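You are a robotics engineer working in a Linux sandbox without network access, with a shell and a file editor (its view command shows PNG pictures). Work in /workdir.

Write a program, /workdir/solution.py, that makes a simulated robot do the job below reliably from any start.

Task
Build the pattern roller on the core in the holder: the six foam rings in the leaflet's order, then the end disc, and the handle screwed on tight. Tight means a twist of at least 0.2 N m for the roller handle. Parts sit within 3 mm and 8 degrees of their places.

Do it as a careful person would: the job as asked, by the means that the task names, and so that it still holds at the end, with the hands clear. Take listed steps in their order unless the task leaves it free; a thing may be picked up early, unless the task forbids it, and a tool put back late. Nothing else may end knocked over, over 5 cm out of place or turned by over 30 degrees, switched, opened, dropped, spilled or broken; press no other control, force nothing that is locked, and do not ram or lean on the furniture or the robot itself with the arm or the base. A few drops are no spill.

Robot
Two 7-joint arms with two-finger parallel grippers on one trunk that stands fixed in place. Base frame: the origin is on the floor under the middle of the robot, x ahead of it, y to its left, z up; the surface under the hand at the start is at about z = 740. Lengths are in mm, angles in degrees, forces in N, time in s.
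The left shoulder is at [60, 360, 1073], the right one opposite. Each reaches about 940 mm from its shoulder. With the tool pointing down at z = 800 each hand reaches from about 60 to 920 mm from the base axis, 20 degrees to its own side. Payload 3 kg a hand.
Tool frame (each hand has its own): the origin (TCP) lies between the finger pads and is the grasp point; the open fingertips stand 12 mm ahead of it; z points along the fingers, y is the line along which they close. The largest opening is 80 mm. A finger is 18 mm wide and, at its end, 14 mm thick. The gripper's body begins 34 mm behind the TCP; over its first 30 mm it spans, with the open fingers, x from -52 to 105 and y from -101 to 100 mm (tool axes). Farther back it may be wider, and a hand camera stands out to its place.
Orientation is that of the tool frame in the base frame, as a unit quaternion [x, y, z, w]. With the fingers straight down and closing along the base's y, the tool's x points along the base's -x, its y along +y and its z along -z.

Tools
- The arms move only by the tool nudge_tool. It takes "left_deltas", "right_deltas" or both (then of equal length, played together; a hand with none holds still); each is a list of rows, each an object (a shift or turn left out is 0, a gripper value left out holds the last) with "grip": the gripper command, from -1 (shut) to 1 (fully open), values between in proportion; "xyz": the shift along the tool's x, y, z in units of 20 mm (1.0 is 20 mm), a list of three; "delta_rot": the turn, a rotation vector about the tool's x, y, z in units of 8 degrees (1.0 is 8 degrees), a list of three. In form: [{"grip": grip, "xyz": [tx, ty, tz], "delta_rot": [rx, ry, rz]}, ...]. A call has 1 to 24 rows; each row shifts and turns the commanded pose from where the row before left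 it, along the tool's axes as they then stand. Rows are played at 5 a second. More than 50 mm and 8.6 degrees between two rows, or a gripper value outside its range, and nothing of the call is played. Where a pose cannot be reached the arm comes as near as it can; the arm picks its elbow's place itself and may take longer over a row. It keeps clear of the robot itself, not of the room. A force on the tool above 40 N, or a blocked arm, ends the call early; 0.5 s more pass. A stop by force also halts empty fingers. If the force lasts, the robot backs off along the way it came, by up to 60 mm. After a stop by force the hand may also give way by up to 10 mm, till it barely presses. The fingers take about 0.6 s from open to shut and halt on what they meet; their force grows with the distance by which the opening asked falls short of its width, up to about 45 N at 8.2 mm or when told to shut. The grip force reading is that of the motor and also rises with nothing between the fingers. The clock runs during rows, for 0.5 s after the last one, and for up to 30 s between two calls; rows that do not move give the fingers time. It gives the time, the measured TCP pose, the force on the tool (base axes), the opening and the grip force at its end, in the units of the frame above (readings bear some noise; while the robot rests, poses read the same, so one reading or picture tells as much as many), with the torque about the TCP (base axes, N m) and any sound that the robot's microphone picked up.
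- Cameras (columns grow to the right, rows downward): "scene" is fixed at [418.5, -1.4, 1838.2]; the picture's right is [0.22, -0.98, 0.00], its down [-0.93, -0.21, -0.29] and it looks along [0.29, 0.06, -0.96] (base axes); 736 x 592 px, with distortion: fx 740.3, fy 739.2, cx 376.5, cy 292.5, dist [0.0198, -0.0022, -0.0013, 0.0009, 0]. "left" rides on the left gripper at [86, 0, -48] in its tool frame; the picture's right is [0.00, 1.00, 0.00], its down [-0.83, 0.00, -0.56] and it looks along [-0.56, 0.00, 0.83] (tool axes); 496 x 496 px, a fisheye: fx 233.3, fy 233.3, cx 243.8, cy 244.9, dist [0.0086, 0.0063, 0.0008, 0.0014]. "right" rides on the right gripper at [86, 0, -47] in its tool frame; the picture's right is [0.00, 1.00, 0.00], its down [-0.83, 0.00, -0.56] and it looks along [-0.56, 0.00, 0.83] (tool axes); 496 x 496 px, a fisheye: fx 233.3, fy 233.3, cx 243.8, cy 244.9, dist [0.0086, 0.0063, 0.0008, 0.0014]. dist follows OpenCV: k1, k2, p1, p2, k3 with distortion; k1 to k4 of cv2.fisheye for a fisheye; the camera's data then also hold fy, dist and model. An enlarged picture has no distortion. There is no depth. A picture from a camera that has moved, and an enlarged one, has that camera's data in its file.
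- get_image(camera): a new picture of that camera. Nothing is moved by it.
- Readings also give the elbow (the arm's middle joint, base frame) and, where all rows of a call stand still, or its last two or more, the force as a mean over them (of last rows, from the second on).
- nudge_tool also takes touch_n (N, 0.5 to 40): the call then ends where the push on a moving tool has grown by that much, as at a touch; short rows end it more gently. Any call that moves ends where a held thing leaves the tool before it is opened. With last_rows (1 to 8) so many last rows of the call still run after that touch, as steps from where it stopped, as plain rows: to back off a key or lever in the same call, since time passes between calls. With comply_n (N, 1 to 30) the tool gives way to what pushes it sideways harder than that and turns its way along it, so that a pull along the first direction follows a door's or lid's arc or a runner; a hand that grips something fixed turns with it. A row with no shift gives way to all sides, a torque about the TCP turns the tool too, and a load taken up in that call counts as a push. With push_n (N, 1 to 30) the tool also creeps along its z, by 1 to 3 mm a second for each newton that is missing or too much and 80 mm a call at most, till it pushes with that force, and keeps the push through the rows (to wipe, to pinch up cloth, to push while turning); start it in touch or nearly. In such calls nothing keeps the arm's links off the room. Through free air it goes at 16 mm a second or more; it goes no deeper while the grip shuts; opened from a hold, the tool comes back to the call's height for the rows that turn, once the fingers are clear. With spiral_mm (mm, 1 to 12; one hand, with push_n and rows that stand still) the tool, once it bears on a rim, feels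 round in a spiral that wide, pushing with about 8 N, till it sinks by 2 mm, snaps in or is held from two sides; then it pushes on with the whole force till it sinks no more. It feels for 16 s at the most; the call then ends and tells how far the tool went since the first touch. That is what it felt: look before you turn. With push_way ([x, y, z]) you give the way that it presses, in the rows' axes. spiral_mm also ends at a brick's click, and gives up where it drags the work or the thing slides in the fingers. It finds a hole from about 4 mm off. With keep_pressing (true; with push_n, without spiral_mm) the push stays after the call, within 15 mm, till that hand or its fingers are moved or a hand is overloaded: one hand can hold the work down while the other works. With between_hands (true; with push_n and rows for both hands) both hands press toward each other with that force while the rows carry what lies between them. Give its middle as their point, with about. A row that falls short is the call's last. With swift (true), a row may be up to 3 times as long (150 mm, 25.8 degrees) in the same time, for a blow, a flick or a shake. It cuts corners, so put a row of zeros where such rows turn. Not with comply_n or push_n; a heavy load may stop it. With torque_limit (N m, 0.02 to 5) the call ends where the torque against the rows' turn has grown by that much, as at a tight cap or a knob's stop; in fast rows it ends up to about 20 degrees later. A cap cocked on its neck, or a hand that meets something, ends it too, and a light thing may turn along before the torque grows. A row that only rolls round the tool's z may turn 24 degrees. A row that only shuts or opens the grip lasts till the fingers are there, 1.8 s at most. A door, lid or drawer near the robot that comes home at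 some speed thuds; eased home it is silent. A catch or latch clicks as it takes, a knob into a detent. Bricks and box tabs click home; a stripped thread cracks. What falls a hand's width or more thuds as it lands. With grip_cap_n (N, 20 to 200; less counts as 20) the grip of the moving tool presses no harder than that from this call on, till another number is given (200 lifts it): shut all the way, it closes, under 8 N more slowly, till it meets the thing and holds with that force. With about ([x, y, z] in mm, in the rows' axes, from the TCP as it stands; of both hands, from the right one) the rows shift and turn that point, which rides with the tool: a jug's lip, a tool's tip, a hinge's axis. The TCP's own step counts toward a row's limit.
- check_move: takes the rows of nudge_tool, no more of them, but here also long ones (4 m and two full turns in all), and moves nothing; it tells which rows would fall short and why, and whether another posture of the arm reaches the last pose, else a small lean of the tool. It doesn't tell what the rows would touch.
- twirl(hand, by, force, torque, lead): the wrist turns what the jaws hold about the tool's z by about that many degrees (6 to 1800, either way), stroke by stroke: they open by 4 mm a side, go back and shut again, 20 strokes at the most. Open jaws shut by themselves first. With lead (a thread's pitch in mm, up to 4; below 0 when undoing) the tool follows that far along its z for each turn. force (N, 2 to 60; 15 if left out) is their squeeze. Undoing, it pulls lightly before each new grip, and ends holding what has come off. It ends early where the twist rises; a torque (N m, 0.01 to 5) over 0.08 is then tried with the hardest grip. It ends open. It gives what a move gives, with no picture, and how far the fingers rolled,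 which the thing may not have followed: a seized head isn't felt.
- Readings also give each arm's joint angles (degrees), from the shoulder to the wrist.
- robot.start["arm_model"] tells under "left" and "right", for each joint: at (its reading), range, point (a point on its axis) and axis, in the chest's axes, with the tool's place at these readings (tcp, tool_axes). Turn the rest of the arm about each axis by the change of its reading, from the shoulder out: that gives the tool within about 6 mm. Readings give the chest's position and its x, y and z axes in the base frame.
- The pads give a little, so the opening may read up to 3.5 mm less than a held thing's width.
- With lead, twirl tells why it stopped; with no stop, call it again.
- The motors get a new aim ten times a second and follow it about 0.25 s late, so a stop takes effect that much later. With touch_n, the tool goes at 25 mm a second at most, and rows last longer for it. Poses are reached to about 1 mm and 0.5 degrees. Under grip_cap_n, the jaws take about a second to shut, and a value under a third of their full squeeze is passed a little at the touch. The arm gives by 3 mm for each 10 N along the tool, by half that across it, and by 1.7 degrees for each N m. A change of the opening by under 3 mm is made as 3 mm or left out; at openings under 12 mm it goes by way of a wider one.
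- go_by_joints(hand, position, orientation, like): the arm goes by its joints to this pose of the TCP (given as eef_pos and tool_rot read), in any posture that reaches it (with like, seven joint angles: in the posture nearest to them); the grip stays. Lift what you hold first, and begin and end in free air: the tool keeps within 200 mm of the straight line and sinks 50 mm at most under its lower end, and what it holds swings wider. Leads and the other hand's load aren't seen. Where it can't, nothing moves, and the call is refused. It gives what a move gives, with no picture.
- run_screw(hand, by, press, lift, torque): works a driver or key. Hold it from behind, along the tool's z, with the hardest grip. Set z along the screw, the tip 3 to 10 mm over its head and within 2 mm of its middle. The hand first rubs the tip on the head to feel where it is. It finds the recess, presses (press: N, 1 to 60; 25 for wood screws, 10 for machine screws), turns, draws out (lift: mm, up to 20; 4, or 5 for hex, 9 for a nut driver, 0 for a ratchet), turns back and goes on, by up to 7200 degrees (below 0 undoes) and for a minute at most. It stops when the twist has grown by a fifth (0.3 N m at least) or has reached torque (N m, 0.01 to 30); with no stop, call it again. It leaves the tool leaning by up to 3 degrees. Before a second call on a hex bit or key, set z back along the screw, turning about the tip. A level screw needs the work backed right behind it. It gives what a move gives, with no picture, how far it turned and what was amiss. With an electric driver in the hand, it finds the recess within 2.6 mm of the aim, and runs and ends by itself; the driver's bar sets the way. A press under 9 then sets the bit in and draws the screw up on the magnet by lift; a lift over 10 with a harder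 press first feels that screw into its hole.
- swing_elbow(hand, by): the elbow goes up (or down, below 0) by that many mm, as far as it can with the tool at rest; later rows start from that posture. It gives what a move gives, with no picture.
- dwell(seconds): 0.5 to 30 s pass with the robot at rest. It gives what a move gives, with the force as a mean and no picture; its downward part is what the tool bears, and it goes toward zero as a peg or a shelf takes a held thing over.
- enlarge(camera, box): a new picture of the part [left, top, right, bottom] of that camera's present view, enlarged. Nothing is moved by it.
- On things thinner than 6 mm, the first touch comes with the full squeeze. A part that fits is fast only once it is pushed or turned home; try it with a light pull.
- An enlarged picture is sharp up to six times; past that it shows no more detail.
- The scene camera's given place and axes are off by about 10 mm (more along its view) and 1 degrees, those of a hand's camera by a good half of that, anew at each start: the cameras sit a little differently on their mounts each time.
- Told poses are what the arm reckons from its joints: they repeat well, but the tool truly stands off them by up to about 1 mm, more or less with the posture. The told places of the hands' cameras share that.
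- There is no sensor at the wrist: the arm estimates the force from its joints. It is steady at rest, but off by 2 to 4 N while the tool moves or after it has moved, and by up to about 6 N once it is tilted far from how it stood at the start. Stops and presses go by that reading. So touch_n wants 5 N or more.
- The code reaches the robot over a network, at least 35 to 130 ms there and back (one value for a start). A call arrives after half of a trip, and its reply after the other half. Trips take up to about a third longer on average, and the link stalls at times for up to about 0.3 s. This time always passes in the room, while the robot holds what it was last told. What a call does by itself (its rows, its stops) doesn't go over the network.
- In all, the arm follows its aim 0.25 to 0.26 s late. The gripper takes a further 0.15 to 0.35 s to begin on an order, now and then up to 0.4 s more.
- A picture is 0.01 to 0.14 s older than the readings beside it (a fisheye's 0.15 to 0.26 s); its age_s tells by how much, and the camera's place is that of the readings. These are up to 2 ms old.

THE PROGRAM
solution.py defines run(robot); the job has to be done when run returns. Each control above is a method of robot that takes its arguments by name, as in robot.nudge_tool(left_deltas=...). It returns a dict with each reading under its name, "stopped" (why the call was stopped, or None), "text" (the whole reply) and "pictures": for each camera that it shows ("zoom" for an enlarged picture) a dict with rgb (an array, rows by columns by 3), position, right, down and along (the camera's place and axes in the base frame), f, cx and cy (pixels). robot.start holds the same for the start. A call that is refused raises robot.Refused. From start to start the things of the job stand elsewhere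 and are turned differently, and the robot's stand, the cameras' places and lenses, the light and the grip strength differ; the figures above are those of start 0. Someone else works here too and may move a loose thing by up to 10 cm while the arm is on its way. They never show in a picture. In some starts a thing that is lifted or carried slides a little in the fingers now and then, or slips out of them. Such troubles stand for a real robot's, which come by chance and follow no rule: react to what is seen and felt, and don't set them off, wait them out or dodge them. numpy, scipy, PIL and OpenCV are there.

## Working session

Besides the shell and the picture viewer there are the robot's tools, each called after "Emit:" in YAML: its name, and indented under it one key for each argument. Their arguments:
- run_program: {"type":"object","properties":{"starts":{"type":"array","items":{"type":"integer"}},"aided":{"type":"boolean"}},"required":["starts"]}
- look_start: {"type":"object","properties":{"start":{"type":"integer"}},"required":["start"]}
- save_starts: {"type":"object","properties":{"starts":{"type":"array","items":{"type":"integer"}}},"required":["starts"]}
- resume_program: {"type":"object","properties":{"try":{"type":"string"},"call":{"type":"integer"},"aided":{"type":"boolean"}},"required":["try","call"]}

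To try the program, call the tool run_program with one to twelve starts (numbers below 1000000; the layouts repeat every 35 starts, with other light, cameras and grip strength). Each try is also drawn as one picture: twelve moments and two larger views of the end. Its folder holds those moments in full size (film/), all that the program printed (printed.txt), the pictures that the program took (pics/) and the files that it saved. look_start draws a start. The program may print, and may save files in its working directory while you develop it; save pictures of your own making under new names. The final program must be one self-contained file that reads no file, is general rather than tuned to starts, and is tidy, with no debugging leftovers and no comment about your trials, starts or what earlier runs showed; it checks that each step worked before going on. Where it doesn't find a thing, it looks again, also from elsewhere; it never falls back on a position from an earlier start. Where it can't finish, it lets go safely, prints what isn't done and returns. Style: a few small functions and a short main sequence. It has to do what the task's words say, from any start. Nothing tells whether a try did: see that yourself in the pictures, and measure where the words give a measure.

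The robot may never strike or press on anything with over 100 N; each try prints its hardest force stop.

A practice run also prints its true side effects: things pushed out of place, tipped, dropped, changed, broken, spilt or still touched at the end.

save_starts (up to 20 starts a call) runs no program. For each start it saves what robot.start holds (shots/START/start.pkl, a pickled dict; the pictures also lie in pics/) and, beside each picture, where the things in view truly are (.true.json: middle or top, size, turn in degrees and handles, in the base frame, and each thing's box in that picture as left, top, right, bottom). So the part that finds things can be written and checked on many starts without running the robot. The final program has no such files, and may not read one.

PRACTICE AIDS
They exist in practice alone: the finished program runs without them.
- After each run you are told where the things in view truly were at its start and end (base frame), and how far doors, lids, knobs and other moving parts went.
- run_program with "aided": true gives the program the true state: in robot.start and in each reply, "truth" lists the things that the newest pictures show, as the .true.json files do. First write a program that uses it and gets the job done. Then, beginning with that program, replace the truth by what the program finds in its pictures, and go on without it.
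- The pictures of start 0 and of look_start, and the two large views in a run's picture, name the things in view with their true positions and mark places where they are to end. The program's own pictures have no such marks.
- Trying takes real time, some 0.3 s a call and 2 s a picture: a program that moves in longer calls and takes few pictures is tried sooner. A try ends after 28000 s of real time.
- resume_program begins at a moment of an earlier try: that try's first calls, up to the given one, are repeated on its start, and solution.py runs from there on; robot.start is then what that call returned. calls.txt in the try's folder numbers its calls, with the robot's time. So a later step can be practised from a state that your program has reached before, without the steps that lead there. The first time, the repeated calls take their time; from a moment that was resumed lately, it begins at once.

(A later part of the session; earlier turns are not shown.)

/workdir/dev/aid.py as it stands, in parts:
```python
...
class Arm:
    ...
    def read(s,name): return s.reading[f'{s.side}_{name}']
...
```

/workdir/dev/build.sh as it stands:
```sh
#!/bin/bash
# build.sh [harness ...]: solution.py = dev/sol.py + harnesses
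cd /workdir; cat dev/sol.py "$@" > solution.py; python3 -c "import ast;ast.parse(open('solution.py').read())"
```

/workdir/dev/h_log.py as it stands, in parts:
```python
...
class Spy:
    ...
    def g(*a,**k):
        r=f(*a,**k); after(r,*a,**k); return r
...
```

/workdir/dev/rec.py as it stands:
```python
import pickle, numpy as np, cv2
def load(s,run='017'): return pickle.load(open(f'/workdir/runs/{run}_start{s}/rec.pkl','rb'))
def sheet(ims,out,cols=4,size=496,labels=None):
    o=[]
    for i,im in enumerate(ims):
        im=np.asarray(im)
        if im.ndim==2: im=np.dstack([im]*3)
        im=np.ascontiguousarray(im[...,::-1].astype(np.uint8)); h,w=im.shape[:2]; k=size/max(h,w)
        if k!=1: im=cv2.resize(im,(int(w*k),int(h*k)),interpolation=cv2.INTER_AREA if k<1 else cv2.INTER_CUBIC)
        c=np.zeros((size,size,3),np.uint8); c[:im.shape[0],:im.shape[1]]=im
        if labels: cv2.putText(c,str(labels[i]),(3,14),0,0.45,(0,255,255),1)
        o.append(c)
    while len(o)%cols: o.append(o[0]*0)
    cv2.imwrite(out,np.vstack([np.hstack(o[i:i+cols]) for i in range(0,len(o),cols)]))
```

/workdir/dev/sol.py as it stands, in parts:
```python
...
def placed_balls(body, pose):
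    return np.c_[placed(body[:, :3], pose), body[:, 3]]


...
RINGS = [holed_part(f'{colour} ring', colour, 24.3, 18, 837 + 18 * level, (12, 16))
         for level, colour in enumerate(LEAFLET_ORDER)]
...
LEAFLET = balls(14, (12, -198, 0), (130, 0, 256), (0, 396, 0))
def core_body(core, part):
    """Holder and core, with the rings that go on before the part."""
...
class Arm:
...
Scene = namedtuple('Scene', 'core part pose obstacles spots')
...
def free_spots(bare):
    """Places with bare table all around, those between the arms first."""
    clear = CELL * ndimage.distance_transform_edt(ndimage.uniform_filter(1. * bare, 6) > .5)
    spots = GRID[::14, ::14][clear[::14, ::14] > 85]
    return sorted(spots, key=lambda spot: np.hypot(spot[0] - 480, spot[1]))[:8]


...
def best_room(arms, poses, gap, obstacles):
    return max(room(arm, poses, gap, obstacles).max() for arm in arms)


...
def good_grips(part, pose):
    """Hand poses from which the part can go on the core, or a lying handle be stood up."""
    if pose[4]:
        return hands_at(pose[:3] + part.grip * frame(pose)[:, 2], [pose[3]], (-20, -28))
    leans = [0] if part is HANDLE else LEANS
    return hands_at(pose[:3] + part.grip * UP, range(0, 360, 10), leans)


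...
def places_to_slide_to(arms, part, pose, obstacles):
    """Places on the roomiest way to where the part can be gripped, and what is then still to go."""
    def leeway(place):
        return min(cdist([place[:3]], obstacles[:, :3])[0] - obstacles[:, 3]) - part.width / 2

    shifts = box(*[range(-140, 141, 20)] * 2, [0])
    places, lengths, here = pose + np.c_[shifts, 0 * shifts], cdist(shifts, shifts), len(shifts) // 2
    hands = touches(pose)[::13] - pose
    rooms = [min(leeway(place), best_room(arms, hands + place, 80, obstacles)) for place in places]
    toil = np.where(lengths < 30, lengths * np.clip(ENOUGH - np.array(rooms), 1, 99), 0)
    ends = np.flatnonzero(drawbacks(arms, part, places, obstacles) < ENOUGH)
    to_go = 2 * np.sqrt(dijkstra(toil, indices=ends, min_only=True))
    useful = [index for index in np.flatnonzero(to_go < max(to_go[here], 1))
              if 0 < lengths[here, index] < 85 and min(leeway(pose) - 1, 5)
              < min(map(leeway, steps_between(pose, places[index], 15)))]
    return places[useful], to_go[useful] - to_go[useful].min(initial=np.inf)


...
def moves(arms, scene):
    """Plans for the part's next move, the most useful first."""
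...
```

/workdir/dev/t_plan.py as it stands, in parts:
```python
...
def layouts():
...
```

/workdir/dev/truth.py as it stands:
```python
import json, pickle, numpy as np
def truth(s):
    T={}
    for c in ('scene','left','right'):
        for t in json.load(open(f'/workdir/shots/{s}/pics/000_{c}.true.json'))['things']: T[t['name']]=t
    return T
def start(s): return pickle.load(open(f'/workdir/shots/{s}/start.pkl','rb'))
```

```bash
cd /workdir; python3 - <<'E'
s=open('dev/sol.py').read()
s=s.replace('''    rooms = [min(leeway(place), best_room(arms, hands + place, 80, obstacles)) for place in places]
''','''    rooms = [best_room(arms, hands + place, 80, obstacles) if leeway(place) > 5 else -40
             for place in places]
''')
open('dev/sol.py','w').write(s)
E
timeout 570 python3 -u dev/t_plan.py 0 5 6 8 11 12 15 16 21 22 25 26 29| grep "drag\|LOOP\|STUCK" | cut -d'|' -f1,7- | sed 's/ > [-0-9]* [-0-9]*//g'; dev/build.sh dev/h_log.py; cp dev/sol.py dev/sol_v6.py
```

```text
0 | l 10 68 36 drag [ 0. 80.] | l 10 130 40 put_ | 7s
5 | l 22 4 16 drag [-40.  60.] | l 20 280 0 put_ | 10s
6 | l 17 212 44 drag [-40. -60.] | l 22 50 -20 put_ | 6s
8 | l 13 344 -24 drag [  0. -20.] | r 9 16 -24 drag [  0. -40.] | r 13 128 -8 drag [-40. -20.] | r -1 275 20 move | l 15 0 0 put_ | 24s
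11 | l 11 196 12 drag [-20.  40.] | l 16 200 10 put_ | 9s
12 | r 10 356 -12 drag [  0. -80.] | r 22 80 -28 put_ | 7s
15 | l 22 8 8 drag [-60.  60.] | l 22 290 0 put_ | 8s
16 | l 20 4 4 drag [ 0. 20.] | l 14 0 0 put_ | 14s
21 | l 14 36 24 drag [20. 20.] | l 16 50 30 put_ | 10s
22 | l 4 228 52 drag [-60. -60.] | l 17 40 -28 put_ | 7s
25 | l -3 88 28 drag [-20.  20.] | l -3 84 20 drag [-60.  20.] | l 7 76 16 drag [ 20. -20.] | l 5 64 16 drag [  0. -20.] | l 3 56 28 drag [  0. -40.] | l 8 132 -4 drag [-60. -60.] | r 22 70 -20 put_ | 41s
26 | r 8 252 32 drag [-80. -20.] | r 20 140 10 put_ | 5s
29 | r 8 340 -8 drag [-20. -80.] | r 21 50 -20 put_ | 5s
```

```bash
cd /workdir; cat > tmp/t8.py <<'E'
import sys; sys.path.insert(0,'dev')
from t_plan import *
np.set_printoptions(suppress=True,precision=0,linewidth=200)
core,L,bare,P=layouts()[8]
ob=np.vstack([placed_balls(LEAFLET,L)]+[[*p[:2],743,34 if j>5 else 28] for j,p in enumerate(P) if j>2])
ar=np.vstack([ob,core_body(core,RINGS[2])])
for xy in ((787,-2),(827,78)):
    pose=np.array([*xy,749,0,0,0.]); g,c=places_to_slide_to(arms,RINGS[2],pose,ar); print(np.c_[g[:,:2],c].T)
    print([(p.action and p.action.__name__,round(p.room,1)) for p in moves(arms,Scene(core,RINGS[2],pose,ob,free_spots(bare)))])
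for y in range(158,-83,-20): print('%4d'%y,*['%4.0f'%max(-99,best_room(arms,good_grips(RINGS[2],np.array([x,y,749,0,0,0.])),70,ar)) for x in range(727,908,20)])
E
python3 tmp/t8.py
```

```text
[]
[('put_on_core', np.float64(-1.5)), ('move_over', np.float64(-1.5)), ('move_over', np.float64(-0.5)), (None, -inf)]
[[787. 807. 807. 827. 827. 827. 827. 847. 847. 847. 847. 867.]
 [ 18.  18.  38.  -2.  18.  38.  58.  -2.  18.  38.  58.  18.]
 [  0.   1.   4.   5.   4.   6.   7.   7.   6.   7.   8.   8.]]
[('put_on_core', np.float64(0.2)), ('move_over', np.float64(0.2)), ('move_over', np.float64(-0.9)), ('drag', np.float64(12.8))]
 158   12    9    5    1    2   11   12    2   -6   -8
 138   10   16   11    7    7   10   10    5    2  -13
 118   11   10   11   11    8    2    6   -1   -4  -14
  98   -3   -2    3    6    6    7   -0   -7   -4  -99
  78  -20  -14   -6   -3    4    0   -6  -19  -17  -99
  58  -25  -17   -8   -4   -5   -2  -11  -22  -29  -99
  38  -25  -18  -19   -6   -9   -4   -9  -16  -99  -99
  18  -15   -7   -4   -4   -6   -1  -15  -34  -99  -99
  -2    2    2    3   -1    3    1   10   -9  -99  -99
 -22   12   13   16   10    8    7    7   -1  -99  -99
 -42   13   15   14    5    4    6   11   -0  -13  -99
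 -62   15   12    8    2    1    4    8    7   -7  -99
 -82   22   18   11    2    3    5   10    9    9  -99
```

```bash
cd /workdir; wc dev/sol.py; ls dev tmp
```

```text
  854  4978 39620 dev/sol.py
dev:
aid.py
base0.py
brief.sh
build.sh
fits.py
fk.py
h_drop.py
h_log.py
h_peek.py
h_probe.py
h_tight.py
h_twist.py
m1.py
p1.py
posture.py
quiet.txt
rec.py
sol.py
sol_v1.py
sol_v2.py
sol_v3.py
sol_v4.py
sol_v5.py
sol_v6.py
t_core.py
t_hard.py
t_hard2.py
t_hard3.py
t_hard4.py
t_hard5.py
t_pad.py
t_plan.py
t_ring.py
t_survey.py
tile.py
tmp
truth.py
v1.py
v2.py

tmp:
a.png
b.png
geo.py
layouts.pkl
m0.png
m18.png
m27.png
m9.png
mont.py
o1.txt
p.out
rays.pkl
t1.py
t2.py
t3.py
t4.py
t5.py
t6.py
t7.py
t8.py
```

```bash
cd /workdir; sed -n 1,420p dev/sol.py
```

```text
"""Builds the pattern roller: six foam rings and the end disc on the core, the handle screwed on.

A pose is [x, y, z, yaw, pitch, roll] in the base frame (mm, degrees). Unturned, a part stands
as it will on the core, and a hand points down with its camera on the side toward the robot.
"""
import itertools
from collections import namedtuple

import cv2
import numpy as np
from scipy import ndimage
from scipy.linalg import null_space
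from scipy.sparse.csgraph import dijkstra
from scipy.spatial import ConvexHull
from scipy.spatial.distance import cdist
from scipy.spatial.transform import Rotation

TABLE, STUD_TOP, TRAVEL = 740., 957., 1080.
SHOULDER = {'left': np.array([60., 360, 1073]), 'right': np.array([60., -360, 1073])}
TIGHT = .4          # N m; the wrist's reading is rough, so this is well over the 0.2 needed
ROUNDS = 50         # of looking and handling, at the most
UP, RISE, TURN = np.eye(3)[2], np.eye(6)[2], np.eye(6)[3]
HOVER = 60 * RISE
TO_TOOL = np.diag([-1., 1, -1])
RANDOM = np.random.default_rng(0)


class Stuck(Exception):
    """The job cannot go on."""


# ---------------------------------------------------------------- geometry

def unit(vectors):
    return vectors / np.linalg.norm(vectors, axis=-1, keepdims=True)


def frame(poses):
    return Rotation.from_euler('ZYX', np.asarray(poses)[..., 3:], degrees=True).as_matrix()


def placed(points, poses):
    return points @ np.swapaxes(frame(poses), -1, -2) + poses[..., None, :3]


def at_height(pose, z):
    return np.r_[pose[:2], z, pose[3:]]


def moved_with(hand, part, goal):
    """Where a hand that holds a part comes to be when the part goes to the goal."""
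    offset = frame(goal) @ ((hand[:3] - part[:3]) @ frame(part))
    return np.concatenate([goal[..., :3] + offset, hand[3:] + goal[..., 3:] - part[3:]], axis=-1)


def change(start, end):
    """What leads from one pose to the other, with each angle the short way round."""
    way = end - start
    return np.concatenate([way[..., :3], (way[..., 3:] + 180) % 360 - 180], axis=-1)


def apart(start, end):
    return np.linalg.norm(change(start, end), axis=-1)


def steps_between(start, end, step):
    way = change(start, end)
    count = max(np.linalg.norm(way[:3]) / step, np.linalg.norm(way[3:]) / 7.5)
    return np.linspace(start, start + way, 2 + int(count))[1:]


def bearing(vector):
    return np.degrees(np.arctan2(vector[1], vector[0]))


def box(xs, ys, zs):
    return np.array(list(itertools.product(xs, ys, zs)), float)


def prism(sides, radius, *heights):
    angles = (np.arange(sides) + .5) * 2 * np.pi / sides
    return np.array([(radius * np.cos(a), radius * np.sin(a), z) for a in angles for z in heights])


def balls(radius, corner, *edges):
    """Rows of [x, y, z, radius] that fill what the edges span from the corner."""
    points = np.array([corner], float)
    for edge in np.array(edges, float):
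        shares = np.linspace(0, 1, 2 + int(np.linalg.norm(edge) / radius))
        points = (points[:, None] + shares[:, None] * edge).reshape(-1, 3)
    return np.c_[points, np.full(len(points), radius)]


def placed_balls(body, pose):
    return np.c_[placed(body[:, :3], pose), body[:, 3]]


# ---------------------------------------------------------------- the things

# A colour is the logarithm of red, green and blue, less their mean.
COLOURS = {'teal': (-.21, .11, .11), 'pale': (.02, .01, -.03), 'wood': (.26, .05, -.3),
           'red': (.69, -.33, -.36), 'orange': (.65, -.04, -.6), 'yellow': (.48, .32, -.78),
           'green': (-.23, .4, -.16), 'blue': (-.44, -.04, .5), 'purple': (.02, -.32, .31)}
DARK = np.full(3, -1 / 3)

# A shape is a list of convex solids: their corners, and how they stand out from what lies around.
# A part is gripped that far over its middle, let go at one height and seated at the other.
# The slack is how far short of that it may stop when let go, at the first try and at the last.
Part = namedtuple('Part', 'name colour shape width gap height grip release seat slack')


def tint(colour):
    return unit(np.subtract(COLOURS[colour], COLOURS['teal']))


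def holed_part(name, colour, radius, height, seat, slack):
    top, hole, width = height / 2, DARK - tint(colour) / 2, 2 * radius + 1
    shape = [(prism(24, radius, -top, top), tint(colour)),
             (prism(4, 13.1, top), hole), (prism(4, 12, top - 1), hole)]
    return Part(name, colour, shape, width, width + 20, height, 0, max(seat, 927), seat, slack)


LEAFLET_ORDER = ('red', 'orange', 'yellow', 'green', 'blue', 'purple')
RINGS = [holed_part(f'{colour} ring', colour, 24.3, 18, 837 + 18 * level, (12, 16))
         for level, colour in enumerate(LEAFLET_ORDER)]
DISC = holed_part('end disc', 'wood', 23.3, 10, 941, (1.5, 9))
HEXAGON = [(np.vstack([prism(6, 15, -33, 33), prism(6, 13, -35, 35)]), tint('wood'))]
HANDLE = Part('handle', 'wood', HEXAGON, 28, 48, 70, 22, 986, 981, (2.5, 2.5))
PARTS = [*RINGS, DISC, HANDLE]
PLATE = [(box((-40, 40), (-55, 55), (0, 7)), tint('wood'))]
SHAFT = [(box((-8, 8), (-8, 8), (140, 201)), tint('wood'))]
PADS = [(np.vstack([box((-9, 9), (40.3 * side, 48.8 * side), (4.9, -8.8)),
                    box((-5.5, 5.5), (40.3 * side, 48.8 * side), (-11.8,))]), DARK)
        for side in (-1, 1)]

# The arm is made of rounded boxes: their middle, their half sizes, and a radius added all round.
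HAND = np.array([(0, 0, 71, 12, 93, 29, 8), (36, 0, 62, 12, 12, 14, 4), (-92, 0, 65, 14, 16, 16, 3),
                 (-50, 0, 92, 24, 10, 12, 6), (0, 45, 130, 26, 33, 8, 12), (0, 0, 195, 0, 0, 58, 45)])
WRIST = np.array([(44, 0, 0, 44, 0, 0, 48), (0, -38, 0, 0, 38, 0, 48)])
FOREARM = np.array([(-130, -38, 0, 130, 38, 0, 48)])
LEAFLET = balls(14, (12, -198, 0), (130, 0, 256), (0, 396, 0))


def core_body(core, part):
    """Holder and core, with the rings that go on before the part."""
    return placed_balls(np.vstack([
        balls(8, (-33, -48, 0), (66, 0, 0), (0, 96, 0)), balls(33, (0, 0, 5), (0, 0, 35)),
        balls(27, (0, 0, 50), (0, 0, 26)), balls(10, (0, 0, 90), (0, 0, 104)),
        balls(5, (0, 0, 205), (0, 0, 8)),
        *[(0, 0, ring.seat - TABLE - 3, 33) for ring in RINGS if ring.seat < part.seat]]), core)


# ---------------------------------------------------------------- seeing

CELL = 4.
GRID = box(np.arange(150, 1250, CELL), np.arange(-850, 850, CELL), [TABLE]).reshape(275, -1, 3)


def project(picture, points):
    axes = np.array([picture[name] for name in ('right', 'down', 'along')])
    local = (points - picture['position']) @ axes.T
    off_axis = np.hypot(local[..., 0], local[..., 1]) + 1e-9
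    angle = np.arctan2(off_axis, local[..., 2])
    if picture.get('model') == 'fisheye':
        bent = angle * np.polyval([*picture['dist'][::-1], 1], angle ** 2)
    else:
        bent = np.tan(np.minimum(angle, 1.5))
    focal = picture['f'], picture.get('fy', picture['f'])
    return local[..., :2] * (bent / off_axis)[..., None] * focal + (picture['cx'], picture['cy'])


def sample(picture, image, points):
    """What the image shows at a two-dimensional array of points in the room."""
    return cv2.remap(image, np.float32(project(picture, points)), None, cv2.INTER_LINEAR)


def logged(picture):
    return np.log(cv2.GaussianBlur(np.float32(picture['rgb']), (0, 0), .7) + 10)


def colour_maps(picture, points):
    """For each colour, which of the points show it."""
    seen = sample(picture, logged(picture), points)
    offsets = (seen - seen.mean(-1, keepdims=True))[..., None, :] - list(COLOURS.values())
    nearest = np.linalg.norm(offsets, axis=-1).argmin(-1)
    return {colour: nearest == index for index, colour in enumerate(COLOURS)}


def outline(corners, eye, count=40):
    """Points around a convex solid as seen from the eye, and the directions into it."""
    rays = corners - eye
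    middle = rays.mean(0)
    rim = corners[ConvexHull(rays @ null_space([middle]) / (rays @ middle)[:, None]).vertices]
    edges = np.roll(rim, -1, 0) - rim
    ends = np.r_[0, np.cumsum(np.linalg.norm(edges, axis=1))]
    steps = np.interp((np.arange(count) + .5) / count, ends / ends[-1], range(len(ends)))
    points = rim[steps.astype(int)] + steps[:, None] % 1 * edges[steps.astype(int)]
    normals = unit(np.cross(edges[steps.astype(int)], points - eye))
    return np.stack([points, normals * np.sign(normals @ middle)[:, None]])


def fit(picture, shape, pose, spread):
    """Searches around the pose for the one that lays the shape's outline on the picture's edges.

    Gives that pose and the share of the outline that the picture bears out.
    """
    image, scatter = logged(picture), np.diag(np.square(spread))
    tints = np.repeat([solid_tint for _, solid_tint in shape], 40, axis=0)
    pixel = np.linalg.norm(pose[:3] - picture['position']) / picture['f']
    for width in np.geomspace(max(*spread[:3], 3), 1.2 * pixel, 20):
        poses = np.vstack([pose, RANDOM.multivariate_normal(pose, scatter, 200)])
        eye = (picture['position'] - pose[:3]) @ frame(pose)
        points, inward = np.hstack([outline(corners, eye) for corners, _ in shape])
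        inner, outer = (sample(picture, image, placed(points + side * inward, poses))
                        for side in (width, -width))
        contrast = ((inner - outer) * tints).sum(-1)
        best = poses[np.argsort(np.arcsinh(10 * contrast).sum(1))[-25:]]
        pose, scatter = best.mean(0), .3 * scatter + np.cov(best.T)
    return pose, np.mean(contrast[0] > .06)


def blobs(picture, core):
    """Colour and place of every small thing that the picture shows on the table."""
    covered = np.zeros(picture['rgb'].shape[:2], np.float32)
    for corners in (box((-46, 46), (-61, 61), (0, 12)), prism(12, 36, 0, 215)):
        rim = cv2.convexHull(np.int32(project(picture, placed(corners, core))))
        cv2.fillConvexPoly(covered, rim, 1)
    points = GRID + 10 * UP
    maps, clear = colour_maps(picture, points), sample(picture, covered, points) < .5
    for colour in ('wood', *LEAFLET_ORDER):
        labels, count = ndimage.label(ndimage.uniform_filter(1. * (maps[colour] & clear), 6) > .5)
        for blob in (labels == label for label in range(1, count + 1)):
            if 300 < blob.sum() * CELL ** 2 < 7000:
                around = ndimage.binary_dilation(blob, iterations=8) & ~blob & clear
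                if maps['teal'][around].mean() > .3:
                    yield colour, points[blob].mean(0)


def leaflet_pose(bare):
    """The leaflet's foot cuts a square notch, 420 mm wide, into the bare table."""
    offsets = box(*[np.arange(-70, 71) * CELL] * 2, [0])
    scores = []
    for yaw in range(0, 360, 2):
        back, side, _ = (offsets @ frame([0, 0, 0, yaw, 0, 0])).T
        inside, near = ((-rim < back) & (back < 150) & (abs(side) < 210 + rim) for rim in (0, 30))
        kernel = (near & ~inside) / np.sum(near & ~inside) - inside / np.sum(inside)
        match = cv2.filter2D(np.float32(bare), -1, kernel.reshape(141, 141),
                             borderType=cv2.BORDER_CONSTANT)
        scores.append((match.max(), *GRID.reshape(-1, 3)[match.argmax()], yaw, 0, 0))
    return np.array(max(scores)[1:])


def core_guess(pictures):
    """The spot over which the pictures show wood all the way up."""
    votes = sum(1 * colour_maps(picture, GRID + height * UP)['wood']
                for picture in pictures for height in range(0, 200, 20))
    return np.r_[GRID.reshape(-1, 3)[ndimage.uniform_filter(1. * votes, 3).argmax()], 0, 0, 0]


# ---------------------------------------------------------------- the arms

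Posture = namedtuple('Posture', 'reach joints wrist wrist_axes forearm_axes')


def posture(side, poses):
    """How the arm stands at each of the hand poses when its elbow is up."""
    shoulder, hand, outward = SHOULDER[side], frame(poses), np.sign(SHOULDER[side][1])
    wrist = top = poses[:, :3] + 207 * hand[..., 2]
    for share in (1, .5, .5, .5, .5, .5):
        span, level = np.linalg.norm(wrist - shoulder, axis=1), unit((wrist - shoulder) * [1, 1, 0])
        at_shoulder, at_wrist = (np.arccos(np.minimum(1, (span ** 2 + sign * (393 ** 2 - 327 ** 2))
                                                      / (2 * link * span))) for sign, link in ((-1, 327), (1, 393)))
        drop = np.arcsin((shoulder - wrist)[:, 2] / span)
        upper, slope = drop - at_shoulder + 1.32, drop + at_wrist + .21
        forearm = level * np.cos(slope)[:, None] - UP * np.sin(slope)[:, None]
        hinge = np.cross(hand[..., 2], forearm)
        ahead = np.cross(unit(hinge), hand[..., 2])
        wrist = wrist + share * (top - 88 * ahead - wrist)
    heading, across = bearing(level.T), np.cross(level, hinge)[:, 2]
    twist = (225 - bearing(np.einsum('ni,nij->jn', ahead, hand)) * outward) % 360 - 225
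    roll = np.arctan2(-hinge[:, 2] / np.cos(slope), across) * outward
    bend = np.arccos(-np.sum(forearm * hand[..., 2], axis=1))
    joints = np.c_[-heading * outward, np.degrees([upper, 0 * upper, slope - upper + 1.57, roll, bend]).T, twist]
    reach = np.min([717 - span, span - 330, twist + 203, 113 - twist, 40 * across - 6], axis=0)
    return Posture(reach, joints, wrist, *(np.stack([x, unit(hinge), np.cross(x, unit(hinge))], axis=-1)
                                           for x in (ahead, forearm)))


class Arm:
    """One arm with its fingers and its camera."""

    def __init__(self, robot, side):
        self.robot, self.side, self.tried = robot, side, np.empty((0, 6))
        self.camera_shift, self.camera_turn = np.zeros(3), np.eye(3)
        self.note(robot.start)

    def note(self, reply):
        self.stopped, self.gap = reply['stopped'], reply[f'{self.side}_finger_gap']
        axes = Rotation.from_quat(reply[f'{self.side}_tool_rot']).as_matrix() @ TO_TOOL
        angles = Rotation.from_matrix(axes).as_euler('ZYX', degrees=True)
        self.pose = np.r_[reply[f'{self.side}_eef_pos'], angles]

    def nudge(self, rows, **options):
        self.note(self.robot.nudge_tool(**{f'{self.side}_deltas': rows}, **options))

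    def move(self, *poses, step=45, **options):
        """Goes straight from pose to pose, and tells whether it got there."""
        way = [self.pose]
        for pose in (*poses, poses[-1]):
            way.extend(steps_between(way[-1], pose, step))
        for first in range(0, len(way) - 1, 20):
            leg = np.array(way[first:first + 21])
            axes = frame(leg) @ TO_TOOL
            turns = Rotation.from_matrix(axes[:-1].swapaxes(1, 2) @ axes[1:]).as_rotvec(degrees=True)
            self.nudge([{'xyz': list(shift @ tool / 20), 'delta_rot': list(turn / 8)}
                        for shift, tool, turn in zip(np.diff(leg[:, :3], axis=0), axes, turns)],
                       **options)
            if self.stopped or apart(self.pose, leg[-1]) > 15:
                return False
        return True

    def feel(self, *poses, force=8):
        """Goes slowly along the poses or to a touch, and tells whether it came near the last."""
        self.move(*poses, step=20, touch_n=force)
        return np.linalg.norm((self.pose - poses[-1])[:3]) < 3.5

    def probe(self, start, depth):
        """Goes to the start and from there gently down to a touch."""
        self.move(at_height(self.pose, start[2]), start)
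        self.move(start, start - depth * RISE, step=2, touch_n=10)

    def high_over(self, pose):
        """The pose lifted above all things, and drawn in where that is out of reach."""
        pose = at_height(pose, max(pose[2], TRAVEL))
        for _ in range(12):
            if posture(self.side, pose[None]).reach < 4 and pose[0] > 550:
                pose[:2] += 5 * unit(SHOULDER[self.side][:2] - pose[:2])
        return pose

    def swing(self, pose, may_detour=True):
        """Goes by the joints, to a posture with the elbow up and so well away from the room."""
        turn = Rotation.from_matrix(frame(pose) @ TO_TOOL).as_quat()
        try:
            self.note(self.robot.go_by_joints(
                hand=self.side, position=list(pose[:3]), orientation=list(turn),
                like=list(posture(self.side, pose[None]).joints[0])))
        except self.robot.Refused:
            return may_detour and self.swing(self.lookout(), False) and self.swing(pose, False)
        return not self.stopped

    def travel(self, pose):
        """Goes up, across above all things and down again, and tells whether it got there."""
        leaving, arriving = (at_height(p, max(p[2], 940)) for p in (self.pose, pose))
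        return (self.move(leaving, self.high_over(leaving)) and self.swing(self.high_over(pose))
                and self.feel(arriving, pose))

    def lookout(self, number=0):
        mirror = np.sign(SHOULDER[self.side][1])
        return LOOKOUTS[number] * [1, mirror, 1, mirror, 1, 1]

    def go_to_lookout(self, number=0):
        pose = self.lookout(number)
        if apart(self.pose, pose) > 15 and not any(self.travel(pose) for _ in range(3)):
            raise Stuck(f'the {self.side} arm is blocked')
        if self.gap < 78:
            self.jaws(80)

    def jaws(self, gap):
        self.nudge([{'grip': gap / 40 - 1}])

    def holds(self, part):
        return abs(self.gap - part.width) < 7

    def look(self, point=None, radius=0):
        """The camera's whole picture, or an enlarged one of what lies around a point."""
        picture = self.corrected(self.robot.get_image(camera=self.side)['pictures'][self.side])
        if point is None:
            return picture
        half = 1.1 * picture['f'] * radius / np.linalg.norm(point[:3] - picture['position'])
        half, middle = np.clip(half, 30, 150), project(picture, point[:3])
        middle = np.clip(middle, half, picture['rgb'].shape[0] - 1 - half)
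        area = [int(edge) for edge in (*middle - half, *middle + half)]
        return self.corrected(self.robot.enlarge(camera=self.side, box=area)['pictures']['zoom'])

    def corrected(self, picture):
        tcp, axes = self.pose[:3], frame(self.pose)
        turn = axes @ self.camera_turn @ axes.T
        return dict(picture, position=tcp + turn @ (picture['position'] - tcp - axes @ self.camera_shift),
                    **{name: turn @ picture[name] for name in ('right', 'down', 'along')})

    def calibrate(self):
        """Finds how the camera truly sits from where it sees the open finger pads."""
        self.jaws(80)
        for number in range(len(LOOKOUTS)):
            seen, support = fit(self.look(), PADS, self.pose, (6, 6, 6, .7, 0, .7))
            if support > .85:
                self.camera_shift = (seen - self.pose)[:3] @ frame(self.pose)
                self.camera_turn = frame(seen).T @ frame(self.pose)
                return
            self.go_to_lookout(number)
        raise Stuck(f'the {self.side} camera does not show its fingers')

    def aim_camera(self, core):
        """Corrects the camera's tilt, which the pads hardly show, by where it sees the holder."""
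        picture = self.look(core, 90)
        seen, support = fit(picture, PLATE, core, (12, 12, 0, 2, 0, 0))
        eye, tcp, axes = picture['position'], self.pose[:3], frame(self.pose)
        sighted = eye + unit(seen[:3] - eye) * np.linalg.norm(core[:3] - eye)
        if support > .4:
            turn = Rotation.align_vectors((core[:3] - tcp) @ axes, (sighted - tcp) @ axes)[0]
            self.camera_turn = turn.as_matrix() @ self.camera_turn


# ---------------------------------------------------------------- finding things

LOOKOUTS = np.array([[450., 400, 1160, -40, -20, 0], [640, 330, 1120, -60, -5, 0],
                     [420, 240, 1150, 0, -12, 0], [560, 480, 1150, -110, -12, 0]])
Scene = namedtuple('Scene', 'core part pose obstacles spots')
```

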